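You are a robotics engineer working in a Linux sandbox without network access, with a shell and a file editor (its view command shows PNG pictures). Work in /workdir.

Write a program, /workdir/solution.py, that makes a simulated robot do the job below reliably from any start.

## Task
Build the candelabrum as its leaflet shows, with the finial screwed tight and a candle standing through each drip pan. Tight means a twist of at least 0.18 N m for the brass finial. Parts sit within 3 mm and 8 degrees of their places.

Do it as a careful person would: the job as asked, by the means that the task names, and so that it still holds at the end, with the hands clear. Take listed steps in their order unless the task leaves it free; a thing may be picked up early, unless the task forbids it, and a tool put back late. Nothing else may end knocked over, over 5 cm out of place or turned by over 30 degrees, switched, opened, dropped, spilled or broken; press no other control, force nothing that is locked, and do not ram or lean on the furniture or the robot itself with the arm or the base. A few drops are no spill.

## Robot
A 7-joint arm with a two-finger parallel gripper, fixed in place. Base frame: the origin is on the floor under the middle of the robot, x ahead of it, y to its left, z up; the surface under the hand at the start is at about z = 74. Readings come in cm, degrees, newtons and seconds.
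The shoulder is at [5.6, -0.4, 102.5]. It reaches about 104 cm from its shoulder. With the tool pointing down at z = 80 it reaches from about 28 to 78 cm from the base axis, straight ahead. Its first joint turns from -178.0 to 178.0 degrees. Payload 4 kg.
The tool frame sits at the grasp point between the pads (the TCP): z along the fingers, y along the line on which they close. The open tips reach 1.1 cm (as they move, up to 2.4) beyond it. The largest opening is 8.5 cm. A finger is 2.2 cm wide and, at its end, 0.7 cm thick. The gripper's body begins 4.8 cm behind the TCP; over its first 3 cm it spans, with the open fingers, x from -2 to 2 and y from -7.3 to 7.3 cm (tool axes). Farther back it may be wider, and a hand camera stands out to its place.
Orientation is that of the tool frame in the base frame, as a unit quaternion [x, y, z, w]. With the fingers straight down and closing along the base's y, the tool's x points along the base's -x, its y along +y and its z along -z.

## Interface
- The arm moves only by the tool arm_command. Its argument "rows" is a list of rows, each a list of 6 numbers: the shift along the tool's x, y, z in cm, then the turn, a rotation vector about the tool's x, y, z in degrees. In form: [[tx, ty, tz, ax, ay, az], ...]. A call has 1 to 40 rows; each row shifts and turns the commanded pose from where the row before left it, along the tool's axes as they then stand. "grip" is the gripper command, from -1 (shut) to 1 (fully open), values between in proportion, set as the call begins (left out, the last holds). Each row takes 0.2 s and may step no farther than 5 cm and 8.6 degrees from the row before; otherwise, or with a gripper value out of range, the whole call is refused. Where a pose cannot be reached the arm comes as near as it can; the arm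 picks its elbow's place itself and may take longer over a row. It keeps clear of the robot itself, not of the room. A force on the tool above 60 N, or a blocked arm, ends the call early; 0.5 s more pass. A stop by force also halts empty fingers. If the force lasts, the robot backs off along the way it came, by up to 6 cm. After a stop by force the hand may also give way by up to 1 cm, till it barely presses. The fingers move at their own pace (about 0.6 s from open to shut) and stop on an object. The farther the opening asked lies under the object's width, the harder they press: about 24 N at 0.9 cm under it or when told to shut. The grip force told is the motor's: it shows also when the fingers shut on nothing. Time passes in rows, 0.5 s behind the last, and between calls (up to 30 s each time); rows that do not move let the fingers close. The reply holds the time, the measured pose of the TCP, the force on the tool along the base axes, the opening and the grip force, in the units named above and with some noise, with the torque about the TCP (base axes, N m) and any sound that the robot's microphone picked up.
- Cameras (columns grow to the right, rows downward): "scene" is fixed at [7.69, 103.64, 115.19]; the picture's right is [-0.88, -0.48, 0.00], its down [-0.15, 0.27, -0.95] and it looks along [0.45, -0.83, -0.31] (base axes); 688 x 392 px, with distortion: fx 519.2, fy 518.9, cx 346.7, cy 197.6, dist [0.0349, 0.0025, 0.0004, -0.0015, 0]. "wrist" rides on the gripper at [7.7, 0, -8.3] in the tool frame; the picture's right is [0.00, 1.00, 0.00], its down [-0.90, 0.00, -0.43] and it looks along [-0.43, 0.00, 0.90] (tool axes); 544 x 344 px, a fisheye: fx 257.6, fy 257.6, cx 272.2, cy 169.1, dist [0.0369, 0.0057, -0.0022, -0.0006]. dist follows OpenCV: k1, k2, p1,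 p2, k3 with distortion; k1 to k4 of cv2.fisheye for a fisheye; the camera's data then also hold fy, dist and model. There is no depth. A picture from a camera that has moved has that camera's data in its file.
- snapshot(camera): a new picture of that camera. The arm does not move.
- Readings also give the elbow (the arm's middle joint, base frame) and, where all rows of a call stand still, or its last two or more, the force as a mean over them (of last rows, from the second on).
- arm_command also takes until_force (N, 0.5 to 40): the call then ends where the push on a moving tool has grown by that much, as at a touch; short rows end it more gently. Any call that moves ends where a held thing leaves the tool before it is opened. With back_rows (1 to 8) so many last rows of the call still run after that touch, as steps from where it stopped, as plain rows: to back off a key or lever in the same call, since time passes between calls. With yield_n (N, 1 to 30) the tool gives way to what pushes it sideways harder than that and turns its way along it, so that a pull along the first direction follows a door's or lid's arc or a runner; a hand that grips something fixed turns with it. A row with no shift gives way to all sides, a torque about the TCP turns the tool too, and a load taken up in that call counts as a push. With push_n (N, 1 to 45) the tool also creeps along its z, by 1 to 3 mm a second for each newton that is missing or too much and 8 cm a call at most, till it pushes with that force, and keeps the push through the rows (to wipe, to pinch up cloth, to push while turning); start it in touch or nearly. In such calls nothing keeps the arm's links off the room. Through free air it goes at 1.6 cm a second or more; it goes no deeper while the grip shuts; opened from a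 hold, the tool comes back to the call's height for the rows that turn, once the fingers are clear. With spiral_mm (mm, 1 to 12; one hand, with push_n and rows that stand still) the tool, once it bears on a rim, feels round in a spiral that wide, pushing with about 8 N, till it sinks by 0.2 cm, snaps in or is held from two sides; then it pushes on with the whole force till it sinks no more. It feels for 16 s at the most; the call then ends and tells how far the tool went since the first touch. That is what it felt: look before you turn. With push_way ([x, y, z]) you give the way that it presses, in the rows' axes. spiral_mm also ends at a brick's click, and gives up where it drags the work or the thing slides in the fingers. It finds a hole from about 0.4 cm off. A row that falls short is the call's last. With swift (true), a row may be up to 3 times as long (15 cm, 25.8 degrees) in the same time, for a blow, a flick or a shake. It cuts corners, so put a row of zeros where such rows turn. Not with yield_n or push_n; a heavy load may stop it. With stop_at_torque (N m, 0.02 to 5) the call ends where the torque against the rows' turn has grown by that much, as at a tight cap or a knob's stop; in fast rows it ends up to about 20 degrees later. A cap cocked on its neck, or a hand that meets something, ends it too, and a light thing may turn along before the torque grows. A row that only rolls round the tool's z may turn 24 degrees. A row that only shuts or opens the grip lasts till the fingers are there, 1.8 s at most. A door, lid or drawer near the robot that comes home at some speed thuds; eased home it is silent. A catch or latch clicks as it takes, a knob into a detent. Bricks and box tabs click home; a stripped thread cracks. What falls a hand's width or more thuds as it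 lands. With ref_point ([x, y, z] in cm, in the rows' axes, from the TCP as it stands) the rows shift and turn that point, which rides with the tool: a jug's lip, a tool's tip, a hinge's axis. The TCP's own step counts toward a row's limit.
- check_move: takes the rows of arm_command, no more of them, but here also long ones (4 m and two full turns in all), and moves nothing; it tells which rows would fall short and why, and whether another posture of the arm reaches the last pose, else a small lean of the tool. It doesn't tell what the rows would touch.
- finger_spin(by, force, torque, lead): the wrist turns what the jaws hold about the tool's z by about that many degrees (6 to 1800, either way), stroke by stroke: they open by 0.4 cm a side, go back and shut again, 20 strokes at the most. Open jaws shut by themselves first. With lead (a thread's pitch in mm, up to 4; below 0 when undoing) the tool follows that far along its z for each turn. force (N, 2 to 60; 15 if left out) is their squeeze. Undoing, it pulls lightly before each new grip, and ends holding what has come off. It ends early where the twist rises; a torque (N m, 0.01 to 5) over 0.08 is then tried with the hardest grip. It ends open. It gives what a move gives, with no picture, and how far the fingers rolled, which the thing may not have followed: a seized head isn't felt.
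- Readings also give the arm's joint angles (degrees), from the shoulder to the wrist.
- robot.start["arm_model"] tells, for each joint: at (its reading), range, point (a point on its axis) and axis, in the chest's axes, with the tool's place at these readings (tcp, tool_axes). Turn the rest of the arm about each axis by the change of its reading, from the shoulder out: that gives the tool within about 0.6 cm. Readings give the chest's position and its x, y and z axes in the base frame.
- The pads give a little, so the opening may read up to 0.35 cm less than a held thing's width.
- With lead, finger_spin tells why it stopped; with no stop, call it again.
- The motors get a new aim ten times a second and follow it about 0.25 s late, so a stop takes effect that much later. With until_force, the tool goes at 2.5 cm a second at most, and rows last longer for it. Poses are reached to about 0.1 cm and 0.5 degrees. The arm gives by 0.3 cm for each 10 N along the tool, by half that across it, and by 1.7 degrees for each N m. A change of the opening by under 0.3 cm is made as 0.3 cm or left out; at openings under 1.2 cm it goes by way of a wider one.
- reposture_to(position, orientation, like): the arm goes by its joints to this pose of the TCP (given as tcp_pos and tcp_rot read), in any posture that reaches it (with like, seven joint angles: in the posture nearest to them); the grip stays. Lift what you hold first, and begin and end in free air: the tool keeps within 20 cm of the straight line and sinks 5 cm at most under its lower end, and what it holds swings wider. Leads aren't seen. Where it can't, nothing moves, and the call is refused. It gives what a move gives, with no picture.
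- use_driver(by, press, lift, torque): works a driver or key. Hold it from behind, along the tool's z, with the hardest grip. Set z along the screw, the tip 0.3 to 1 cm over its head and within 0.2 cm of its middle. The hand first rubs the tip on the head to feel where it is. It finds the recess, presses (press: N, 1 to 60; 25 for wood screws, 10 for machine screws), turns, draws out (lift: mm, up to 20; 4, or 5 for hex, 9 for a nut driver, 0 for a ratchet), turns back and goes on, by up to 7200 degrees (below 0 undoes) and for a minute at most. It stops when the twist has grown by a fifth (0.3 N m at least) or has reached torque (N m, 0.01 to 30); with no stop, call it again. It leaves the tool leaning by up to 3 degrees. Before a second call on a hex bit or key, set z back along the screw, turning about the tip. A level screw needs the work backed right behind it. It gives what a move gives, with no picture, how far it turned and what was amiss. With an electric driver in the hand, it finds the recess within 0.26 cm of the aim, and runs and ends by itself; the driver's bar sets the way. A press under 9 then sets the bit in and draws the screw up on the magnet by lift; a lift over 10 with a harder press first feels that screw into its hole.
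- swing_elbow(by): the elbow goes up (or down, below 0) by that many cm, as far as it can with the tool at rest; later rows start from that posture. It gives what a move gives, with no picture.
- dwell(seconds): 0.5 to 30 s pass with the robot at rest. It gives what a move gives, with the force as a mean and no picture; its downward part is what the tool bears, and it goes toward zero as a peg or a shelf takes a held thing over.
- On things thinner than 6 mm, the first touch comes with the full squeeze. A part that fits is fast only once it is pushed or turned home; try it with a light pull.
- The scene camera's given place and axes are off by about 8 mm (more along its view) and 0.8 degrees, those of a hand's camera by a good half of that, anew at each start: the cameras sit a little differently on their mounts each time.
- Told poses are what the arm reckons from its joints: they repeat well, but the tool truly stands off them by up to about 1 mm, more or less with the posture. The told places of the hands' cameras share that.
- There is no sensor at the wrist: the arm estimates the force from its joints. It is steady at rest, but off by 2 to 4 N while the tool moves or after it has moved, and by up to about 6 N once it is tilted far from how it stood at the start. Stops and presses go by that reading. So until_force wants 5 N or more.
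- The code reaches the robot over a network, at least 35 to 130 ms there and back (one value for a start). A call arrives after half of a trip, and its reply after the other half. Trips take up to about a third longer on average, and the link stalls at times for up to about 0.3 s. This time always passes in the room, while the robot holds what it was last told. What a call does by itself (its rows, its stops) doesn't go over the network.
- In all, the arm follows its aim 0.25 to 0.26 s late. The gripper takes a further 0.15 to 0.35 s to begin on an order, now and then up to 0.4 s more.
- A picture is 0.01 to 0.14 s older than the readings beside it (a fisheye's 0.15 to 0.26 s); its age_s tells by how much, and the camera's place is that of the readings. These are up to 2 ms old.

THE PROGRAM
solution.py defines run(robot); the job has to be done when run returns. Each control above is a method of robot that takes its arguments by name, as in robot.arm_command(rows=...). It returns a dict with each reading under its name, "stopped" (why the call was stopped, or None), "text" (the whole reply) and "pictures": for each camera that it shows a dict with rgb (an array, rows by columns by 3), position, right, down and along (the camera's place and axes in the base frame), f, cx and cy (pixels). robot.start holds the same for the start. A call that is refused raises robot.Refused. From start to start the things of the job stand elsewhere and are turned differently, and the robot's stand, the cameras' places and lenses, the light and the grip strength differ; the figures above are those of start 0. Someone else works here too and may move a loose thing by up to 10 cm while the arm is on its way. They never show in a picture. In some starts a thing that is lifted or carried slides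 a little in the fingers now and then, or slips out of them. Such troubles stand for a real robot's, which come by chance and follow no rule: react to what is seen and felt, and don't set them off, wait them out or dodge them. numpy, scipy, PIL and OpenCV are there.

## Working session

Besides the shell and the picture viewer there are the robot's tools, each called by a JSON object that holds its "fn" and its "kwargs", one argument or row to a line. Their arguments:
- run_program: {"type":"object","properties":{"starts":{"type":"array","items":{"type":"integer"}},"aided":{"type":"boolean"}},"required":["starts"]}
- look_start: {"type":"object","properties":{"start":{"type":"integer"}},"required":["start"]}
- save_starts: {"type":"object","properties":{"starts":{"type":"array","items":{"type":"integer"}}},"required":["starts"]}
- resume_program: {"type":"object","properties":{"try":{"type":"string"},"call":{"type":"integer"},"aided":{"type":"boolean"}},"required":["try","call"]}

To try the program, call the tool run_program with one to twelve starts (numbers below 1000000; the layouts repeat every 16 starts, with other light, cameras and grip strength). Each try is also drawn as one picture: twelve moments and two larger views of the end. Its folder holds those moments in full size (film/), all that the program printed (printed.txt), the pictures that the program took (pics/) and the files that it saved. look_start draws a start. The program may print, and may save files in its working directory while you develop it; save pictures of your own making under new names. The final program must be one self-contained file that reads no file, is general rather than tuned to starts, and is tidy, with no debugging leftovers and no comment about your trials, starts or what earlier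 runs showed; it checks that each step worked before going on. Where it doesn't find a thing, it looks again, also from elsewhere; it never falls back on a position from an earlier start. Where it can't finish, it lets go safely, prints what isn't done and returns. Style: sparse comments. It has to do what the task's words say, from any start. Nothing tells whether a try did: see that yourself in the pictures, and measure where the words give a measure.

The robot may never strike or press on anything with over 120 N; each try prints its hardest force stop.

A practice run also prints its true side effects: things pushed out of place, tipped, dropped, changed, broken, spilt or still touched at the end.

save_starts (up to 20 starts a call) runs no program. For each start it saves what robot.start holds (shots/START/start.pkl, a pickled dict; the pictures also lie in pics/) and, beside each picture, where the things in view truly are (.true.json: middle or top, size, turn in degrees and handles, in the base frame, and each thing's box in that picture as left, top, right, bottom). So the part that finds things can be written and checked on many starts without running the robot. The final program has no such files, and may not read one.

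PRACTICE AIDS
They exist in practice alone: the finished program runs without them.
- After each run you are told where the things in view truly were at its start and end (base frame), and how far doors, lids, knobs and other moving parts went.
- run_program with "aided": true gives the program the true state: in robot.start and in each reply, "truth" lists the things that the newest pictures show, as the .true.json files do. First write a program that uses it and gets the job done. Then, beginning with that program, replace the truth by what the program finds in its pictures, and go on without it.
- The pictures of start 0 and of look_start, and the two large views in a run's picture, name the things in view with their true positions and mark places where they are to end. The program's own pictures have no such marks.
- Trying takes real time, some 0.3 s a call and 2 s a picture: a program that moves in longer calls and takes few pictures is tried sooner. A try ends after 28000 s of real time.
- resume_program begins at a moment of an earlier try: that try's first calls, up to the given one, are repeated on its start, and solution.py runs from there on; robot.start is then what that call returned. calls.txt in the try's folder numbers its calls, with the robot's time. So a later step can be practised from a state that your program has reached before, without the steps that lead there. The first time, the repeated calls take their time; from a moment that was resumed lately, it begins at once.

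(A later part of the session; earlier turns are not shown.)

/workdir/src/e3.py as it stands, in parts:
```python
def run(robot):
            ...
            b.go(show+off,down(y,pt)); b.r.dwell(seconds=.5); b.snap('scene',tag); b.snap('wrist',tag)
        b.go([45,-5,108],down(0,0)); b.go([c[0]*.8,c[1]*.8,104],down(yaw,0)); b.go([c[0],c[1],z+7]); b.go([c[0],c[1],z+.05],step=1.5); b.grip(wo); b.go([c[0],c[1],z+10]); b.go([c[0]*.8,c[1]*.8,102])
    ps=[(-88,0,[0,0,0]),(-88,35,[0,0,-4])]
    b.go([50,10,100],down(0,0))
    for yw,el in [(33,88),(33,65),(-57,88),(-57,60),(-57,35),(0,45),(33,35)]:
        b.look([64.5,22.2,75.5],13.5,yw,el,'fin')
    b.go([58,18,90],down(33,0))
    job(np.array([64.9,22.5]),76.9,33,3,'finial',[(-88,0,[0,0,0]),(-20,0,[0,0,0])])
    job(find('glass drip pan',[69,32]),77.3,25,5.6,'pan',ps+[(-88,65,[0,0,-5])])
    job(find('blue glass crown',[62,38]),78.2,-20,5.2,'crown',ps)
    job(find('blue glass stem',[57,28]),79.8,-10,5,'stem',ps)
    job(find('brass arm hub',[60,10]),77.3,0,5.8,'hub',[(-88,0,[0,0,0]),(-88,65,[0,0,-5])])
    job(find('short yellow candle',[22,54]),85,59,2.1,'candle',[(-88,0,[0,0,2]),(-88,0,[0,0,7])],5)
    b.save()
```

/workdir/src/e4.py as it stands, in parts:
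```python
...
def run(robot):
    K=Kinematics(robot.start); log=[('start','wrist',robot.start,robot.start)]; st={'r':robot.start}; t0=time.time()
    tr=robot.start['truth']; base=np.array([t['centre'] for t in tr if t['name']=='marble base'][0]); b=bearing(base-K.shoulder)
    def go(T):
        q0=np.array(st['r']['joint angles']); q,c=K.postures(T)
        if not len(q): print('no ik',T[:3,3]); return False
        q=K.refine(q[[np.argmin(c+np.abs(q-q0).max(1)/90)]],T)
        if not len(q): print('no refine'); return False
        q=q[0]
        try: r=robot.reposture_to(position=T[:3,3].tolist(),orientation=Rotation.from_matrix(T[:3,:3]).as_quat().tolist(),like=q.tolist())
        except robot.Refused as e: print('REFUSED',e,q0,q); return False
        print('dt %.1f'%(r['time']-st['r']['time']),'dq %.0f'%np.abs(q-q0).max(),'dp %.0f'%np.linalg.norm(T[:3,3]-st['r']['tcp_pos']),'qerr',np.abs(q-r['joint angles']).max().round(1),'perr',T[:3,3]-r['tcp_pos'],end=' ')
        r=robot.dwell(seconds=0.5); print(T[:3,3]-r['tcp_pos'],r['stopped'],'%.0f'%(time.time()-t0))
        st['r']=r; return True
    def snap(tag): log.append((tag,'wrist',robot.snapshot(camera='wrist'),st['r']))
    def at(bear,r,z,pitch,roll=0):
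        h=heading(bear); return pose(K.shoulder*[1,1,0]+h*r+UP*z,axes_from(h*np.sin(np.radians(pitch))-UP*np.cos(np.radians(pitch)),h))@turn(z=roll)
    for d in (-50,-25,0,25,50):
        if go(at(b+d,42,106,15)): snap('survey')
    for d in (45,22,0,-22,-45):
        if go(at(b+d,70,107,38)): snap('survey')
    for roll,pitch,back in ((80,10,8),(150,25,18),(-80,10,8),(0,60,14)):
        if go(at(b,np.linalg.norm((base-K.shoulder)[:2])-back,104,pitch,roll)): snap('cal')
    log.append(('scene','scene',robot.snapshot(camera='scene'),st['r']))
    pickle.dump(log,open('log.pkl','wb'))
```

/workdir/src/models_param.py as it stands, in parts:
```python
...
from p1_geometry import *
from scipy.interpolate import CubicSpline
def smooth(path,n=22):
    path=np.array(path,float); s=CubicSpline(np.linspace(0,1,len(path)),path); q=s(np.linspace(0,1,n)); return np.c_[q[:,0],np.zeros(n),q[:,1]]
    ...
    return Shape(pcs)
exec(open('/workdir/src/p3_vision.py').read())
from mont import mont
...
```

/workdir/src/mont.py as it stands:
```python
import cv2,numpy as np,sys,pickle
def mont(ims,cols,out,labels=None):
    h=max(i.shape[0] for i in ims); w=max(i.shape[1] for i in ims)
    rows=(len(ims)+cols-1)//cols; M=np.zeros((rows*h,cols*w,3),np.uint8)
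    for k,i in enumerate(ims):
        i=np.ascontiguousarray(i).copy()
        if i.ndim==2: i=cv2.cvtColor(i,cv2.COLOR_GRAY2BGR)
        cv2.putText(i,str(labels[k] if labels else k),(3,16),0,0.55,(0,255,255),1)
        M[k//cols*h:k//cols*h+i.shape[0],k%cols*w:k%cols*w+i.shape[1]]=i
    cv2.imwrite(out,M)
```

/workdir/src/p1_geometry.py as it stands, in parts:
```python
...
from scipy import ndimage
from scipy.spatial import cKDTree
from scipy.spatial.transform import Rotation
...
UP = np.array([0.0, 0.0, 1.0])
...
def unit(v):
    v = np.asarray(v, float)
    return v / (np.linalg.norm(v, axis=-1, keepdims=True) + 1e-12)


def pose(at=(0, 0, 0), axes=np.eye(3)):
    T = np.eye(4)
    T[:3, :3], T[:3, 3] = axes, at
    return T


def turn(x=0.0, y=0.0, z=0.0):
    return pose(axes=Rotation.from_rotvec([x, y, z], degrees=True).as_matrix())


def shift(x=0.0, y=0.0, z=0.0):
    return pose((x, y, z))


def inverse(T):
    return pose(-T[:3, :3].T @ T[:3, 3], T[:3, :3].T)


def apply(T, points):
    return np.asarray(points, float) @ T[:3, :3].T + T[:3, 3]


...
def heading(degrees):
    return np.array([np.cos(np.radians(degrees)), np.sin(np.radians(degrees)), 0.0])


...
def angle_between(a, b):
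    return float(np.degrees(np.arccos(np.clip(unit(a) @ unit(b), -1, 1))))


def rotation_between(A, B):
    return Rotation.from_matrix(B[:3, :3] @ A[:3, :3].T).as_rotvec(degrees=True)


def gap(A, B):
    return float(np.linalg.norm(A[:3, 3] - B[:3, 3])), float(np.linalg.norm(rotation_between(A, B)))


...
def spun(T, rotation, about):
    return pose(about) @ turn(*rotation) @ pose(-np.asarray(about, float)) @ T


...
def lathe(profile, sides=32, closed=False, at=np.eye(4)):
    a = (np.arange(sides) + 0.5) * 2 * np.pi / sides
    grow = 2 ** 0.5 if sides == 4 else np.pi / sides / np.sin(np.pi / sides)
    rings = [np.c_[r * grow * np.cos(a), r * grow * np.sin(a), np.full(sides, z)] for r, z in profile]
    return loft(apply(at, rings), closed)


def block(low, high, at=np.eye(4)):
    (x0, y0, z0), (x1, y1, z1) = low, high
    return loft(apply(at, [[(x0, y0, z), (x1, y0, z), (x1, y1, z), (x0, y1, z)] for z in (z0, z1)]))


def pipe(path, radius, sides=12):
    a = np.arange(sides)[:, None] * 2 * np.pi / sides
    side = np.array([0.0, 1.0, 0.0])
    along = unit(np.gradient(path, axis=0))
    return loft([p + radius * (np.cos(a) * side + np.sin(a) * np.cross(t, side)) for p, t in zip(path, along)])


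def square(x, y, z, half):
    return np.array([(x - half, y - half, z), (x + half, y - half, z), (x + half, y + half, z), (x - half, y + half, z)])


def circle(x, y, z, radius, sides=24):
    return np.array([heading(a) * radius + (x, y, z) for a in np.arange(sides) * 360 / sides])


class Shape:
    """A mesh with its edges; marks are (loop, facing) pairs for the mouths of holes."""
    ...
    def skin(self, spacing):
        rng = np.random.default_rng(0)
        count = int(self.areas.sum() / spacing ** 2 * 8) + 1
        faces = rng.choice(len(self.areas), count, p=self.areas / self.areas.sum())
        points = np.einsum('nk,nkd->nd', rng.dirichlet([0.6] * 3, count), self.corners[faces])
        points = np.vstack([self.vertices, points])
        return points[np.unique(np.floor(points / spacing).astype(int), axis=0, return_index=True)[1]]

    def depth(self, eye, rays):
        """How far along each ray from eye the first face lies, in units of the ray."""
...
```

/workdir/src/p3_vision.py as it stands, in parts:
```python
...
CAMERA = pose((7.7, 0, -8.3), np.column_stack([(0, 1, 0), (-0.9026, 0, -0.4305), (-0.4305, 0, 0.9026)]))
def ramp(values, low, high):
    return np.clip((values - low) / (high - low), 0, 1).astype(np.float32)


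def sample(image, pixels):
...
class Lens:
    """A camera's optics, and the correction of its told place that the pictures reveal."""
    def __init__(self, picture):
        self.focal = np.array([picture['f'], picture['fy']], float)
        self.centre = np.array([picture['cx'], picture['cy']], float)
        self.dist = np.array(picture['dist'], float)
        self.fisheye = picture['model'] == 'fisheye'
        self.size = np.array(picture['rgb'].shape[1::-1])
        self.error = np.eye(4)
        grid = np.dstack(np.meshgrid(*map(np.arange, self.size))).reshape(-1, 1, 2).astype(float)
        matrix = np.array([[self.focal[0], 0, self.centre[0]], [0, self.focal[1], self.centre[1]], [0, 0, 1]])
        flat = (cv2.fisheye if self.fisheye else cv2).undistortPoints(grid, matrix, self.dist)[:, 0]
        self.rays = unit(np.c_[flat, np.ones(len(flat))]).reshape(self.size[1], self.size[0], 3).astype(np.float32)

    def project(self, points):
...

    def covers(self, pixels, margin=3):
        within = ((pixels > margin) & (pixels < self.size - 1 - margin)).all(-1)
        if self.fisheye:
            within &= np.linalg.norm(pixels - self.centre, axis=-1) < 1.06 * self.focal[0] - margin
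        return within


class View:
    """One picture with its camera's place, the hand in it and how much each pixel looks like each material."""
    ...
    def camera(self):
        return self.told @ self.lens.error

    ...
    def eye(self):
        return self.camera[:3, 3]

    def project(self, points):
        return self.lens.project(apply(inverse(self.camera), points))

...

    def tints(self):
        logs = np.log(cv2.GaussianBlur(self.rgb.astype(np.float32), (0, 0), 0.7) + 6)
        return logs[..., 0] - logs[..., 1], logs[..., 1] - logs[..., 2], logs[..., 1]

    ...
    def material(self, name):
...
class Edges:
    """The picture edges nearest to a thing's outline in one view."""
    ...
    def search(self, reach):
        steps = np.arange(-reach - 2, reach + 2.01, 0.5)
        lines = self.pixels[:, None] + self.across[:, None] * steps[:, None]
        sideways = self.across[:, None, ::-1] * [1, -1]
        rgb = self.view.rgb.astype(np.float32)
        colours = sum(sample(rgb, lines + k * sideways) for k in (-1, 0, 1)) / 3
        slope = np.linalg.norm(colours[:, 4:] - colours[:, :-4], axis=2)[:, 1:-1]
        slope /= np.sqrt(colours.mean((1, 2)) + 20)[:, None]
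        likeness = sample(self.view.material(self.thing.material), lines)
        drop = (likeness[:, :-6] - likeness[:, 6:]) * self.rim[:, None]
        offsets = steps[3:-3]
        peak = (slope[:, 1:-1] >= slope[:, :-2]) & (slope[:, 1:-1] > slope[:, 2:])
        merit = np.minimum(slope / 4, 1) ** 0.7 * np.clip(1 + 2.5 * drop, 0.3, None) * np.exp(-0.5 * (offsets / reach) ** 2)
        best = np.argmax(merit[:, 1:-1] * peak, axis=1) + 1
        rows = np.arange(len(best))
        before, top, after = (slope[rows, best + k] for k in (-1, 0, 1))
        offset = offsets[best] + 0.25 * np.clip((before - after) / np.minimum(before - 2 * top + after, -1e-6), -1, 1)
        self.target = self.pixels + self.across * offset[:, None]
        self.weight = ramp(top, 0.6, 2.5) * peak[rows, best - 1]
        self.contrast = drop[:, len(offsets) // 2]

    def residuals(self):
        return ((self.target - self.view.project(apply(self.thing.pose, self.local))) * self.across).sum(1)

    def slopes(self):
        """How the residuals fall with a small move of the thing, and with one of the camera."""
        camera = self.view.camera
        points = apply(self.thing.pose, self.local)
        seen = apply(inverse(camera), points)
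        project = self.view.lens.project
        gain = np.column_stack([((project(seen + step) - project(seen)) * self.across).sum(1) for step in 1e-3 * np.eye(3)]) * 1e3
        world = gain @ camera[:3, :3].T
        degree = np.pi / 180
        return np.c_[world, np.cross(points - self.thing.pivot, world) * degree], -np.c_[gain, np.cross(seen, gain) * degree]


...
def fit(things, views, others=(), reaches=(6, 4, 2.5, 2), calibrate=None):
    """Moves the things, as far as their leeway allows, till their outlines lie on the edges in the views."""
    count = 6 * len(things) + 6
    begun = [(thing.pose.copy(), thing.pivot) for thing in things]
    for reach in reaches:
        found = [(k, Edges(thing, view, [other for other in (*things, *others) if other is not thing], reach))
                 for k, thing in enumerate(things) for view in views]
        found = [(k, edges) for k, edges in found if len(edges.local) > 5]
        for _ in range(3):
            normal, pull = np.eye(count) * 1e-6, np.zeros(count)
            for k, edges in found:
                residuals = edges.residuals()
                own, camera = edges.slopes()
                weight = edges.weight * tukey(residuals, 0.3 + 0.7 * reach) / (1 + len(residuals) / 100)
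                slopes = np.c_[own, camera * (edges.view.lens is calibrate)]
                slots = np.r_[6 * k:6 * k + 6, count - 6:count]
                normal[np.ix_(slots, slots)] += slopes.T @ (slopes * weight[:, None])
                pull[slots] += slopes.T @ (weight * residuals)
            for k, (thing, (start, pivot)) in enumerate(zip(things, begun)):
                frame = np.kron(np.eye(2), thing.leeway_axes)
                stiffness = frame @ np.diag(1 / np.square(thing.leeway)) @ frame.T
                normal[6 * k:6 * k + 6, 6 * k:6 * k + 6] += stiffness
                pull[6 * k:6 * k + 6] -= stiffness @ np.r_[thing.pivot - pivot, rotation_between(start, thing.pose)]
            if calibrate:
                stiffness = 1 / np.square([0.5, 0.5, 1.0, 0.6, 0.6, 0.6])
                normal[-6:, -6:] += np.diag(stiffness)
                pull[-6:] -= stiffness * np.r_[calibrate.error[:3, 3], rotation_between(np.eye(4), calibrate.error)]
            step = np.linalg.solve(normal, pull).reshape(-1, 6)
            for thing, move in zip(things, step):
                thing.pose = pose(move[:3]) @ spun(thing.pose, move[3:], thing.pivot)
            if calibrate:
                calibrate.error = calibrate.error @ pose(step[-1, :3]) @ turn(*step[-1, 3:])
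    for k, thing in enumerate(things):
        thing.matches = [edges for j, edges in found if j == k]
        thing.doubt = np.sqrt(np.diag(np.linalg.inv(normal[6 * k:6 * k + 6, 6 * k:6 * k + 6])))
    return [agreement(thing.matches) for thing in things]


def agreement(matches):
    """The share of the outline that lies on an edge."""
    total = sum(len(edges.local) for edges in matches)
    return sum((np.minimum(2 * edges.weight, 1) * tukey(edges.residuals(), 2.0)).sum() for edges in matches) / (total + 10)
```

View /workdir/v/a.png

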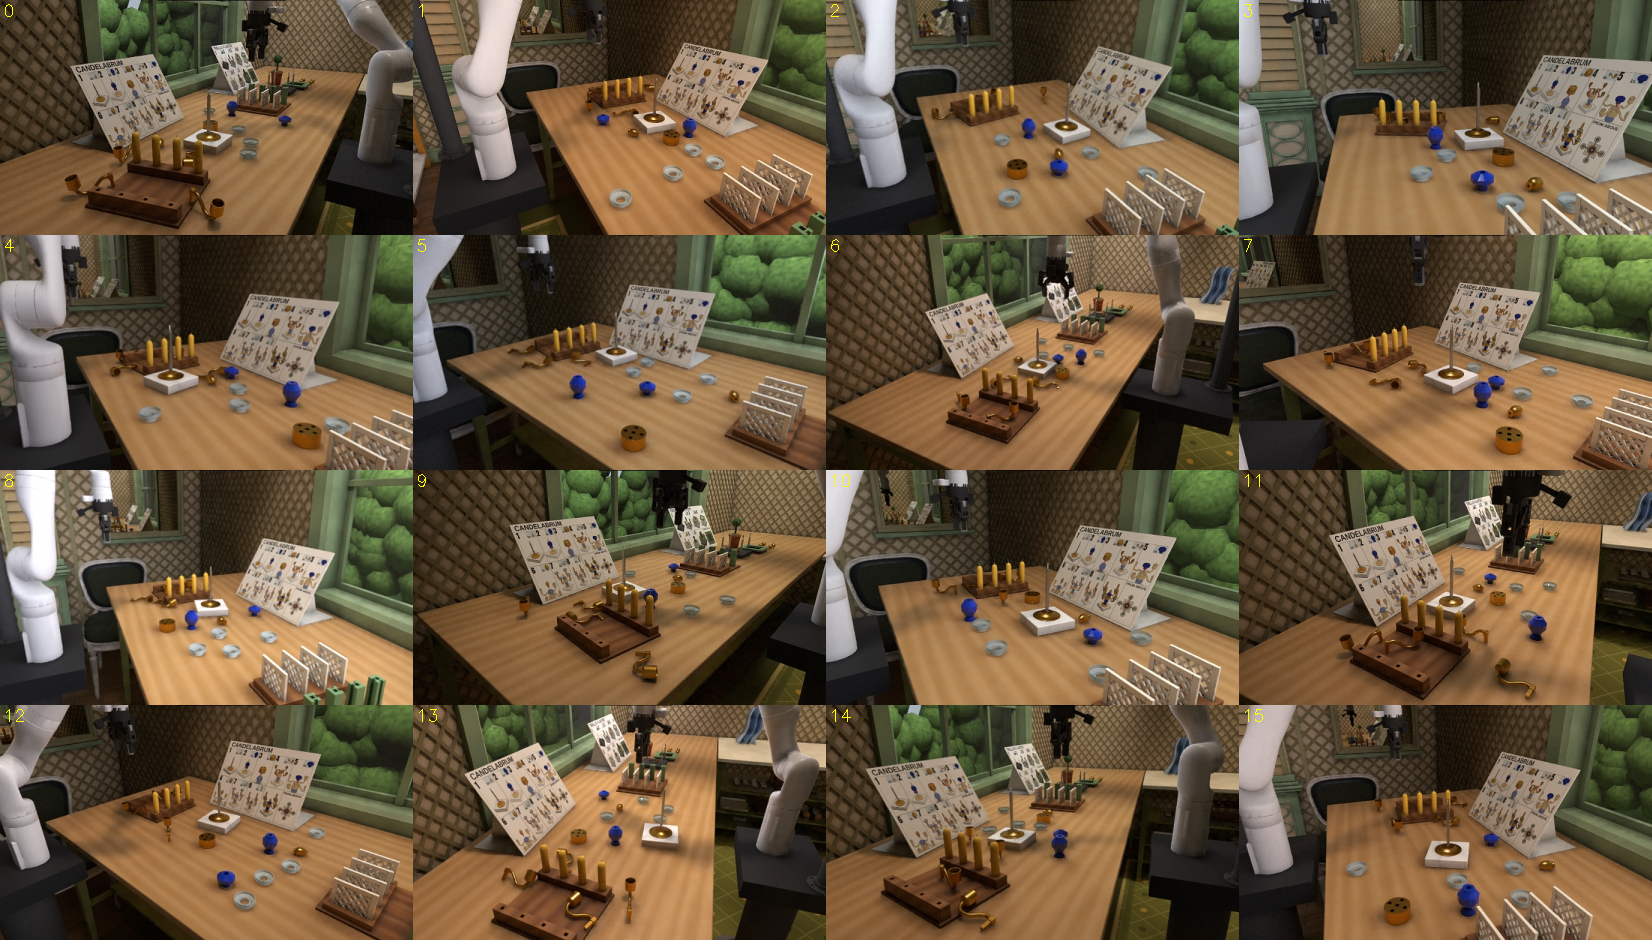

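```bash
cd /workdir/src; cat > p2_parts.py <<'E'


# ---------------------------------------------------------------- the parts

TABLE = 74.0
CUP, SOCKET, PEG = 8.3, 1.96, 2.25


class Kind:
    """A sort of part, modelled upright. Fold is its symmetry about its axis, 0 for round."""

    def __init__(self, name, material, shape, anchor, fold=0, painted=None):
        self.name, self.material, self.shape, self.fold = name, material, shape, fold
        self.anchor = np.array(anchor, float)
        self.skin = shape.skin(0.45 if shape.radius < 8 else 0.7)
        probes = self.skin if painted is None else self.skin[painted(self.skin)]
        self.probes = probes[np.random.default_rng(0).permutation(len(probes))[:64]]
        self.hull = shape.vertices[ConvexHull(shape.vertices).vertices]
        volumes = np.linalg.det(shape.corners)
        self.balance = volumes @ shape.corners.sum(1) / 4 / volumes.sum()

    def rests(self):
        """The tilts about its y axis at which a round part can lie on a table."""
        tilts = np.arange(-1, 182)
        ups = np.c_[-np.sin(np.radians(tilts)), np.zeros(len(tilts)), np.cos(np.radians(tilts))]
        height = ((self.balance - self.hull) @ ups.T).max(0)
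        return tilts[1:-1][(height == ndimage.minimum_filter1d(height, 9))[1:-1]]


def arm_shape():
    path = CubicSpline(np.linspace(0, 1, 10), [(0.4, 0, 0.7), (1.3, 0, 0.93), (2.3, 0, 0.6), (3.3, 0, -0.2), (4.3, 0, -1.05),
                                               (5.3, 0, -1.45), (6.3, 0, -1.42), (7.25, 0, -1.0), (7.95, 0, -0.2), (8.2, 0, 0.7)])
    return Shape([lathe([(0.25, -PEG), (0.4, 0.25 - PEG), (0.4, 0.01)], 4),
                  block((-0.55, -0.55, 0), (0.55, 0.55, 1.3)),
                  pipe(path(np.linspace(0, 1, 22)), 0.4),
                  lathe([(0.7, 0.5), (1.45, 1.05), (1.45, 3.85), (1.15, 3.85), (1.15, 1.4)], at=shift(CUP))], crease=60)


def bead_shape(profile, bore, crease=30):
    return Shape([lathe(profile)], [(circle(0, 0, profile[-1][1], bore), UP), (circle(0, 0, 0, bore), -UP)], crease)


BASE = Kind('marble base', 'marble', Shape([
    block((-6.25, -6.25, 0), (6.25, 6.25, 2.78)),
    lathe([(4.17, 2.78), (4.17, 3.1), (2.63, 3.23), (1.85, 4.3)], 40),
    lathe([(0.41, 4.3), (0.41, 17.2), (0.24, 17.83)], 4),
    lathe([(0.3, 17.83), (0.3, 19.29), (0.19, 19.4)], 12)], crease=60),
    (0, 0, 2.0), 4, lambda p: np.hypot(p[:, 0], p[:, 1]) > 5.5)
STEM = Kind('stem', 'blue', bead_shape(
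    [(1.75, 0), (1.7, 0.1), (1.2, 1.13), (2.46, 3.4), (2.46, 4.95), (1.56, 6.13), (1.37, 6.6)], 0.6), (0, 0, 3.9))
HUB = Kind('hub', 'brass', Shape(
    [lathe([(2.9, 0), (2.9, 3.2)], 48)],
    [(square(*heading(a)[:2] * SOCKET, 3.2, 0.42), UP) for a in (0, 90, 180, 270)]
    + [(square(0, 0, 3.2, 0.42), UP), (square(0, 0, 0, 0.42), -UP)]), (0, 0, 1.6), 4)
ARM = Kind('arm', 'brass', arm_shape(), (CUP, 0, 2.3), 1)
CROWN = Kind('crown', 'blue', bead_shape([(1.15, 0), (1.15, 1.75), (2.52, 2.2), (2.52, 3.05), (1.0, 4)], 0.58), (0, 0, 2.6))
FINIAL = Kind('finial', 'brass', Shape(
    [lathe([(0.85, 0), (0.85, 0.42), (0.68, 0.65), (1.15, 1.1), (1.37, 1.7), (1.37, 2.5), (1.05, 3.3), (0.45, 4.05), (0.03, 4.4)], 24)],
    [(circle(0, 0, 0, 0.3, 12), -UP)], 80), (0, 0, 2.1))
PAN = Kind('drip pan', 'glass', Shape(
    [lathe([(1.8, 0), (1.8, 0.8), (2.77, 1.25), (2.77, 2.1), (2.62, 2.1), (2.62, 1.4), (1.15, 1.0), (1.15, 0.7), (1.6, 0.7), (1.6, 0)],
           closed=True)], crease=95), (0, 0, 1.2))
CANDLE = Kind('candle', 'wax', Shape(
    [lathe([(0.87, 0), (1.03, 0.2), (1.03, 9.7), (0.8, 10.47), (0.14, 10.6)], 24)], crease=80), (0, 0, 6.0))
RACK = Kind('rack', 'teak', Shape(
    [block((-2.55, -11.5, 0), (18.45, 11.5, 0.75)), block((-1.92, -11, 0.75), (1.92, 11, 3.3)),
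     block((15.27, -11, 0.75), (17.65, 11, 3.95))], [(square(16.47, y, 3.95, 0.42), UP) for y in (-9, -3, 3, 9)]), (8, 0, 1.0), 1)


class Thing:
    """One part in the room. Leeway tells how far its pose may be wrong: three shifts and three turns."""

    def __init__(self, kind, place):
        self.kind, self.shape, self.pose = kind, kind.shape, place
        self.riders = []
        self.matches = []
        self.allow()

    def allow(self, leeway=(1, 1, 1, 10, 10, 10), axes=np.eye(3), about=None):
        self.leeway, self.leeway_axes = np.array(leeway, float), axes
        self.hinge = self.kind.anchor if about is None else apply(inverse(self.pose), about)
        return self

    @property
    def pivot(self):
        return apply(self.pose, self.hinge)

    @property
    def centre(self):
        return apply(self.pose, self.kind.anchor)

    @property
    def tilt(self):
        return angle_between(self.pose[:3, 2], UP)

    @property
    def bottom(self):
        return apply(self.pose, self.kind.hull)[:, 2].min()

    @property
    def group(self):
        return [self, *self.riders]

    def put(self, place):
        move = place @ inverse(self.pose)
        for member in self.group:
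            member.pose = move @ member.pose


# ---------------------------------------------------------------- the hand's bulk

def tip_reach(opening):
    return np.sqrt(5.71 ** 2 - (opening / 2 - 0.49) ** 2) - 3.2


def finger_boxes(opening):
    """Corners of the boxes that hold the finger on the tool's +y side."""
    side, tip = opening / 2, tip_reach(opening)
    return [((-1.12, side, tip - 3.9), (1.12, side + 1.45, tip)),
            ((-2.05, side - 0.1, tip - 6.0), (2.05, side + 3.2, tip - 3.7)),
            ((-2.05, 0.0, -7.8), (2.05, max(side + 3.2, 6.2), -4.7)),
            ((-2.05, max(side - 2.2, 0.0), -4.7), (2.05, side + 3.2, max(tip - 5.3, -4.6)))]


@functools.lru_cache(64)
def finger_screen(opening):
    return Shape([block(low, high, turn(z=a)) for low, high in finger_boxes(opening) for a in (0, 180)])
E
python - <<'E'
import re
s=open('p1_geometry.py').read()
s=s.replace("from scipy.spatial import cKDTree","from scipy.interpolate import CubicSpline\nfrom scipy.spatial import ConvexHull, cKDTree")
open('p1_geometry.py','w').write(s)
s=open('p3_vision.py').read()
s=s.replace("self.thing.material","self.thing.kind.material")
s=s.replace('''    def slopes(self):
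        """How the residuals fall with a small move of the thing, and with one of the camera."""''','''    def slopes(self, pivot):
        """How the residuals fall with a small move of the thing, and with one of the camera."""''')
s=s.replace("np.cross(points - self.thing.pivot, world)","np.cross(points - pivot, world)")
s=s.replace('''        found = [(k, Edges(thing, view, [other for other in (*things, *others) if other is not thing], reach))
                 for k, thing in enumerate(things) for view in views]
''','''        found = [(k, Edges(member, view, [other for other in everything if other is not member], reach))
                 for k, thing in enumerate(things) for member in thing.group for view in views if view.shows(member)]
''')
s=s.replace('''    for reach in reaches:
        found''','''    everything = list(dict.fromkeys(member for thing in (*things, *others) for member in thing.group))
    for reach in reaches:
        found''')
s=s.replace("own, camera = edges.slopes()","own, camera = edges.slopes(things[k].pivot)")
s=s.replace("thing.pose = pose(move[:3]) @ spun(thing.pose, move[3:], thing.pivot)","thing.put(pose(move[:3]) @ spun(thing.pose, move[3:], thing.pivot))")
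s=s.replace('''    def tints(self):''','''    def shows(self, thing):
        return self.lens.covers(self.project(apply(thing.pose, thing.kind.probes)), 8).mean() > 0.3

    def cover(self, things, grow=0):
        """The pixels that the things, or the hand for None, take up."""
        mask = np.zeros(self.rgb.shape[:2], np.uint8)
        for thing in things:
            if thing is None:
                mask |= self.lens.hand_mask(self.opening)
            elif self.lens.covers(self.project(apply(thing.pose, thing.kind.hull)), -40).any():
                corners = apply(thing.pose, thing.shape.corners)
                front = ((self.eye - corners[:, 0]) * (thing.shape.normals @ thing.pose[:3, :3].T)).sum(1) > 0
                for triangle in np.int32(np.round(self.project(corners[front]) * 8)):
                    cv2.fillConvexPoly(mask, triangle, 1, shift=3)
        return cv2.dilate(mask, cv2.getStructuringElement(cv2.MORPH_ELLIPSE, (2 * grow + 1,) * 2)) > 0

    def tints(self):''')
s=s.replace('''    def covers(self, pixels, margin=3):''','''    def hand_mask(self, opening):
        """The pixels that show the fingers or lie outside the lens's circle."""
        key = opening if opening is None else round(opening, 1)
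        if key not in self.masks:
            grid = np.dstack(np.meshgrid(*map(np.arange, self.size)))[::2, ::2]
            mask = ~self.covers(grid, -1)
            if key is not None:
                mount = CAMERA @ self.error
                rays = self.rays[::2, ::2] @ mount[:3, :3].T
                mask |= np.array([np.isfinite(finger_screen(key).depth(mount[:3, 3], row)) for row in rays])
            self.masks[key] = cv2.resize(mask.astype(np.uint8), tuple(map(int, self.size)), interpolation=cv2.INTER_NEAREST)
        return self.masks[key]

    def covers(self, pixels, margin=3):''')
s=s.replace("        self.error = np.eye(4)\n","        self.error = np.eye(4)\n        self.masks = {}\n")
open('p3_vision.py','w').write(s)
E
cat > p35_find.py <<'E'


# ---------------------------------------------------------------- finding parts

class Evidence:
    """How much places in space look like a material over several views, leaving out what known things explain."""

    def __init__(self, views, material, known):
        alike = ('brass', 'wax', 'marble') if material in ('brass', 'wax') else (material, 'marble')
        masked = [member for thing in known for member in thing.group if member.kind.material in alike]
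        self.views, self.maps = views, []
        for view in views:
            seen = (~view.cover([None], 5) & ~view.cover(masked, 2)).astype(np.float32)
            self.maps.append(cv2.GaussianBlur(np.dstack([view.material(material) * seen, seen]), (0, 0), 1.0))

    def best_views(self, point, count):
        merit = []
        for view, both in zip(self.views, self.maps):
            pixels = view.project(point + np.vstack([np.eye(3), -np.eye(3)]) * 2)
            merit.append((sample(both, pixels)[:, 1] * view.lens.covers(pixels)).mean() / np.linalg.norm(point - view.eye) ** 2)
        return [k for k in np.argsort(merit)[::-1][:count] if merit[k] > 0.15 * max(merit)]

    def __call__(self, points, chosen=None):
        total = np.zeros(points.shape[:-1] + (2,), np.float32)
        for k in range(len(self.views)) if chosen is None else chosen:
            pixels = self.views[k].project(points)
            total += sample(self.maps[k], pixels) * self.views[k].lens.covers(pixels)[..., None]
        return (total[..., 0] + 0.05) / (total[..., 1] + 0.25)

    def peaks(self, middle, reach, heights, blur):
        steps = np.arange(-reach, reach + 0.5, 1.0)
        grid = np.stack(np.meshgrid(middle[0] + steps, middle[1] + steps, TABLE + np.array(heights), indexing='ij'), -1)
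        values = ndimage.gaussian_filter(self(grid) ** 2, (blur, blur, min(blur, 0.7)), mode='nearest')
        top = (values == ndimage.maximum_filter(values, (5, 5, 9))) & (values > 0.12)
        top &= np.linalg.norm(grid[..., :2] - middle[:2], axis=-1) <= reach
        return grid[top][np.argsort(-values[top])]


def attitudes(kind, fallen):
    """The ways in which a part may be turned."""
    if kind is ARM:
        return Rotation.random(2500, random_state=0).as_matrix()
    tilts = kind.rests() if (fallen or kind is FINIAL) and kind is not BASE else [0]
    upright = np.arange(0, 90, 7.5) if kind.fold else [0]
    return np.array([(turn(z=yaw) @ turn(y=tilt))[:3, :3] for tilt in tilts
                     for yaw in (upright if tilt in (0, 180) else np.arange(0, 360, 15))])


def guesses(kind, evidence, anchor, fallen):
    """Poses near the anchor whose points look most like the part's material."""
    rng = np.random.default_rng(0)
    chosen = evidence.best_views(anchor, 5)
    probes, hull = kind.probes - kind.anchor, kind.hull - kind.anchor
    free = kind is ARM or kind is CANDLE

    def judge(axes, places, count=64):
        lowest = (axes[:, 2] @ hull.T).min(1)
        places[:, 2] = np.clip(places[:, 2], TABLE - lowest, TABLE - lowest + 2.0 * free)
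        return evidence(places[:, None] + probes[:count] @ axes.transpose(0, 2, 1), chosen).mean(1)

    axes = attitudes(kind, fallen)
    places = np.tile(anchor, (len(axes), 1))
    order = np.argsort(-judge(axes, places, 32))[:24]
    axes, places = axes[order], places[order]
    for size in (1.0, 0.7, 0.5, 0.35, 0.25, 0.15):
        tries = 160 // len(axes) + 12
        spins = rng.normal(size=(len(axes), tries, 3)) * size * np.radians([12, 12, 12] if kind is ARM else [0, 0, 8])
        steps = rng.normal(size=(len(axes), tries, 3)) * size * (1.5 if kind is BASE else 0.6)
        spins[:, 0] = steps[:, 0] = 0
        new_axes = Rotation.from_rotvec(spins.reshape(-1, 3)).as_matrix() @ np.repeat(axes, tries, 0)
        new_places = np.repeat(places, tries, 0) + steps.reshape(-1, 3)
        scores = judge(new_axes, new_places).reshape(-1, tries)
        best = scores.argmax(1) + tries * np.arange(len(axes))
        best = best[np.argsort(-scores.ravel()[best])[:max(len(best) * 3 // 4, min(len(best), 6))]]
        axes, places, scores = new_axes[best], new_places[best], scores.ravel()[best]
    kept = []
    for frame, place, score in zip(axes, places, scores):
        guess = pose(place - frame @ kind.anchor, frame)
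        if score > max(0.3, 0.8 * scores[0]) and all(unlike(kind, guess, other) for other in kept):
            kept.append(guess)
    return kept[:3], [evidence.views[k] for k in chosen]


def unlike(kind, A, B):
    return angle_between(A[:3, 2], B[:3, 2]) > 20 or kind is ARM and gap(A, B)[1] > 20


def loosen(thing, slack=1.0):
    """Gives a part the leeway that its way of resting leaves it."""
    if thing.kind is ARM:
        return thing.allow([slack, slack, slack, 10 * slack, 10 * slack, 10 * slack])
    if thing.tilt < 3 or thing.tilt > 177:
        return thing.allow([slack, slack, 0.06, 0.2, 0.2, 10 * slack])
    return thing.allow([slack, slack, 0.15, 4, 4, 10 * slack])


def quality(thing):
    """How well a fitted part matches the pictures in outline and in colour, from 0 to 1."""
    if not thing.matches:
        return 0.0
    contrast = np.concatenate([edges.contrast[edges.rim] for edges in thing.matches])
    return agreement(thing.matches) * float(ramp(np.clip(contrast, 0, 0.5).sum() / (len(contrast) + 5), 0.0, 0.25)) ** 0.5


def overlaps(thing, others):
    return any(other.kind is not RACK and np.linalg.norm(other.centre - thing.centre) < 2.4 for other in others)


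def find(kind, views, known, middle, reach, count=1, fallen=False):
    """The best matches for a kind of part within reach of a place, each with its quality."""
    evidence = Evidence(views, kind.material, known)
    heights = {BASE: [2.5], PAN: [1.2], CANDLE: np.arange(1, 3) if fallen else np.arange(6, 10)}.get(kind, np.arange(1, 8.0))
    found = []
    for anchor in evidence.peaks(middle, reach, heights, {BASE: 4.0, PAN: 1.6, HUB: 1.5}.get(kind, 0.8))[:2 * count + 3]:
        poses, near = guesses(kind, evidence, anchor, fallen)
        things = [loosen(Thing(kind, place)) for place in poses]
        for thing in things:
            if kind is CANDLE:
                thing.leeway[2] = 1.0
            fit([thing], near, known, (7, 4, 2.5) if kind is BASE else (4, 2.5))
            thing.quality = quality(thing)
        found += sorted(things, key=lambda thing: -thing.quality)[:1]
    kept = []
    for thing in sorted(found, key=lambda thing: -thing.quality):
        if not overlaps(thing, [*known, *kept]):
            kept.append(thing)
    return kept
E
cat > /workdir/build.sh <<'E'
#!/bin/bash
# usage: build.sh out [extra files]
cd /workdir/src; out=$1; shift
cat $(ls p[0-9]*_*.py | sort -t_ -k1.2,1.2 -k1.3,1.3 | python -c "
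import sys,re
n=[l.strip() for l in sys.stdin]
print(' '.join(sorted(n,key=lambda f:re.match(r'p(\d+)',f).group(1).ljust(2,'0'))))") "$@" > $out
E
chmod +x /workdir/build.sh; /workdir/build.sh /workdir/src/lib.py; grep -n "^# ---" lib.py
cat > dev.py <<'E'
import sys,pickle,time; sys.path.insert(0,'/workdir/src')
from lib import *
from mont import mont
np.set_printoptions(precision=2,suppress=True,linewidth=160)
def overlay(view,things,scale=3,crop=None,others=()):
    im=cv2.resize(view.rgb[:,:,::-1],None,fx=scale,fy=scale,interpolation=cv2.INTER_CUBIC); im=np.uint8(255*(im/255.)**.8)
    allp=[]; things=[m for t in things for m in t.group]
    for t in things:
        e=Edges(t,view,[o for o in [*things,*others] if o is not t],2); r=e.residuals(); allp.append(e.pixels)
        for p,w,x in zip(e.pixels,e.weight,r):
            cv2.circle(im,tuple(np.int32(((p+.5)*scale-.5)*16)),int(7*scale),(0,255,0) if abs(x)<.8 and w>0 else (0,0,255),-1,cv2.LINE_AA,4)
    if crop:
        p=allp[0]
        if len(p)==0: return np.zeros((crop,crop,3),np.uint8)
        c=(p.min(0)+p.max(0))/2*scale; r=int((p.max(0)-p.min(0)).max()*scale/2)+12
        im=cv2.resize(cv2.getRectSubPix(im,(2*r,2*r),tuple(map(float,c))),(crop,crop),interpolation=cv2.INTER_AREA)
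    return im
E
cat > t1.py <<'E'
from dev import *
for k in (STEM,HUB,CROWN,FINIAL,PAN,CANDLE): print(k.name,k.rests(),k.balance,len(k.skin))
s=int(sys.argv[1]); L=pickle.load(open(f'/workdir/runs/005_start{s}/log.pkl','rb'))
lens=Lens(L[1][2]['pictures']['wrist'])
views=[View(r['pictures'][c],lens,8.5) for t,c,r,_ in L[1:] if c=='wrist']
w=np.median([v.wood for v in views],0); print([v.wood for v in views])
for v in views: v.wood=w
tr={(t['name'],tuple(t['centre'])):t for _,_,r,_ in L for t in r['truth']}
t0=time.time()
known=[]
base=find(BASE,views,known,np.array([50,0,0.]) if s!=6 else np.array([0,-50,0.]),45)
print([(b.pose[:3,3],round(b.quality,2)) for b in base],time.time()-t0)
base=base[0]; known=[base]
print(fit([loosen(base)],views,calibrate=lens),lens.error[:3,3],rotation_between(np.eye(4),lens.error),time.time()-t0)
lens.masks.clear()
for kind,n in ((STEM,1),(CROWN,1),(CANDLE,4),(HUB,1),(PAN,4),(ARM,4),(FINIAL,1)):
    f=find(kind,views,known,base.centre,55,n)
    print(kind.name,'%.1f'%(time.time()-t0),[(apply(b.pose,kind.shape.middle).round(1).tolist(),round(b.tilt),round(float(b.quality),2)) for b in f])
    known+=f[:n]
for k,t in sorted(tr.items()): print(k[0][-6:],k[1],t['tilt'],end='; ')
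mont([overlay(v,known,1.5) for v in views[:12:2]],2,'/workdir/v/a.png')
E
python t1.py 0
```

```text
23:# ---------------------------------------------------------------- poses
91:# ---------------------------------------------------------------- meshes
206:# ---------------------------------------------------------------- the parts
313:# ---------------------------------------------------------------- the hand's bulk
333:# ---------------------------------------------------------------- pictures
487:# ---------------------------------------------------------------- fitting models to edges
596:# ---------------------------------------------------------------- finding parts
723:# ---------------------------------------------------------------- the arm
stem [  0  79  90 123 180] [-0.   -0.    3.63] 615
hub [  0  90 180] [0.  0.  1.6] 595
crown [  0  58  90 180] [-0.    0.    2.42] 394
finial [  0  90 111] [-0.    0.    2.04] 200
drip pan [  0 180] [-0.   -0.    1.08] 356
candle [ 0 90] [-0.    0.    5.19] 407
[array([0.27, 0.39], dtype=float32), array([0.27, 0.4 ], dtype=float32), array([0.28, 0.41], dtype=float32), array([0.28, 0.4 ], dtype=float32), array([0.29, 0.41], dtype=float32), array([0.31, 0.41], dtype=float32), array([0.32, 0.42], dtype=float32), array([0.28, 0.4 ], dtype=float32), array([0.27, 0.39], dtype=float32), array([0.27, 0.39], dtype=float32), array([0.28, 0.4 ], dtype=float32), array([0.27, 0.4 ], dtype=float32)]
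[(array([55.51, 16.66, 73.75]), np.float64(0.44)), (array([10.65,  4.96, 73.99]), np.float64(0.08)), (array([10.68, 14.54, 74.03]), np.float64(0.07))] 0.4975709915161133
[np.float64(0.8471729156281552)] [-0.02  0.09 -0.8 ] [ 0.    0.31 -0.06] 0.6341595649719238
stem 1.0 [([63.1, -18.8, 77.1], 0, 0.75), ([39.2, -17.6, 77.3], 0, 0.38), ([17.7, 2.0, 77.3], 0, 0.08), ([0.3, 14.9, 77.3], 0, 0.06), ([14.9, 1.0, 77.3], 0, 0.03)]
crown 1.4 [([38.9, -17.3, 76.0], 0, 0.74), ([-0.8, 14.9, 76.0], 0, 0.1), ([16.7, 1.8, 76.0], 0, 0.04), ([14.5, 0.2, 76.0], 0, 0.03)]
candle 1.9 [([45.2, 40.8, 82.0], 0, 0.66), ([51.2, 41.8, 81.4], 0, 0.61), ([57.1, 42.9, 81.9], 0, 0.6), ([63.1, 44.0, 82.1], 0, 0.59), ([15.1, 39.1, 79.6], 0, 0.18), ([11.0, -14.2, 80.3], 0, 0.16), ([17.7, 39.1, 79.7], 0, 0.14), ([9.7, 37.1, 79.8], 0, 0.09), ([20.0, -18.9, 80.7], 0, 0.08)]
hub 2.3 [([62.3, 2.9, 75.3], 0, 0.87), ([5.6, 28.8, 75.6], 0, 0.19), ([15.2, 38.8, 75.6], 0, 0.13), ([17.2, -19.6, 75.6], 0, 0.13), ([8.6, 38.2, 75.6], 0, 0.1)]
drip pan 3.1 [([40.0, 19.2, 75.0], 0, 0.7), ([42.8, 10.1, 75.0], 0, 0.67), ([51.6, 0.1, 75.0], 0, 0.62), ([73.2, -15.9, 74.9], 0, 0.57), ([105.5, 5.9, 75.0], 0, 0.07), ([91.1, -0.9, 75.0], 0, 0.07), ([110.2, 14.3, 75.1], 0, 0.07), ([105.2, 21.8, 75.0], 0, 0.06), ([99.0, 7.4, 75.1], 0, 0.05), ([11.8, 19.7, 75.0], 0, 0.05), ([13.8, 1.3, 75.1], 0, 0.03)]
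arm 4.6 [([71.8, 39.1, 76.4], 4, 0.74), ([37.0, 51.8, 76.7], 12, 0.73), ([65.4, 57.7, 76.7], 12, 0.72), ([53.8, 30.8, 74.6], 82, 0.72), ([6.0, 30.8, 78.0], 69, 0.2), ([19.2, -19.1, 79.3], 151, 0.18), ([20.9, -21.0, 79.2], 96, 0.14), ([10.6, -11.8, 78.7], 47, 0.12), ([14.4, 39.2, 77.2], 21, 0.11), ([14.8, 38.9, 77.7], 39, 0.11), ([10.8, -13.9, 79.9], 144, 0.06)]
finial 5.1 [([9.2, -13.5, 75.4], 90, 0.17), ([19.1, -20.7, 75.4], 90, 0.16), ([15.8, -17.0, 75.4], 90, 0.14), ([17.9, 39.6, 75.4], 111, 0.14), ([10.0, 38.6, 75.3], 91, 0.05)]
 crown (38.8, -17.3, 76.0) 0; s stem (63.1, -18.8, 77.3) 0; rm hub (62.3, 2.8, 75.6) 0; le arm (37.0, 51.6, 77.0) 11; le arm (53.8, 30.6, 75.1) 84; le arm (65.3, 57.5, 77.0) 11; le arm (71.6, 39.0, 76.7) 4; ip pan (39.9, 19.1, 75.0) 0; ip pan (42.7, 10.0, 75.0) 0; ip pan (51.6, 0.1, 75.0) 0; ip pan (73.1, -16.1, 75.0) 0; e base (55.5, 16.6, 83.7) 0; candle (45.2, 40.7, 80.7) 0; candle (51.1, 41.8, 80.7) 0; candle (57.0, 42.8, 80.7) 0; candle (62.9, 43.9, 80.7) 0; 
```

```bash
cd /workdir/src; cat > t2.py <<'E'
from dev import *
ims=[]
for s in (0,6,9,12):
    L=pickle.load(open(f'/workdir/runs/005_start{s}/log.pkl','rb'))
    lens=Lens(L[1][2]['pictures']['wrist'])
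    views=[View(r['pictures'][c],lens,8.5) for t,c,r,_ in L[1:] if c=='wrist']
    w=np.median([v.wood for v in views],0)
    for v in views: v.wood=w
    st=np.arange(-110,110.1,.5); G=np.dstack([*np.meshgrid(st+20,st,indexing='ij'),np.full((len(st),len(st)),74.)])
    num=np.zeros(G.shape[:2]);den=num.copy();mx=num.copy(); rgb=np.zeros(G.shape);W=num.copy()
    for v in views:
        p=v.project(G); ok=v.lens.covers(p)&(sample(v.cover([None],5).astype(np.float32),p)<.1)&(unit(G-v.eye)[...,2]<-.45)
        m=sample(v.material('wood'),p); num+=m*ok; den+=ok; mx=np.maximum(mx,m*ok)
        ww=ok/np.linalg.norm(G-v.eye,axis=2)**12; rgb+=sample(v.rgb.astype(np.float32),p)*ww[...,None]; W+=ww
    ims+=[np.uint8(rgb/(W[...,None]+1e-40))[...,::-1],np.uint8(255*num/(den+1e-6)),np.uint8(255*mx)]
mont(ims,3,'/workdir/v/a.png')
E
python t2.py
```

```text
(no output)
```

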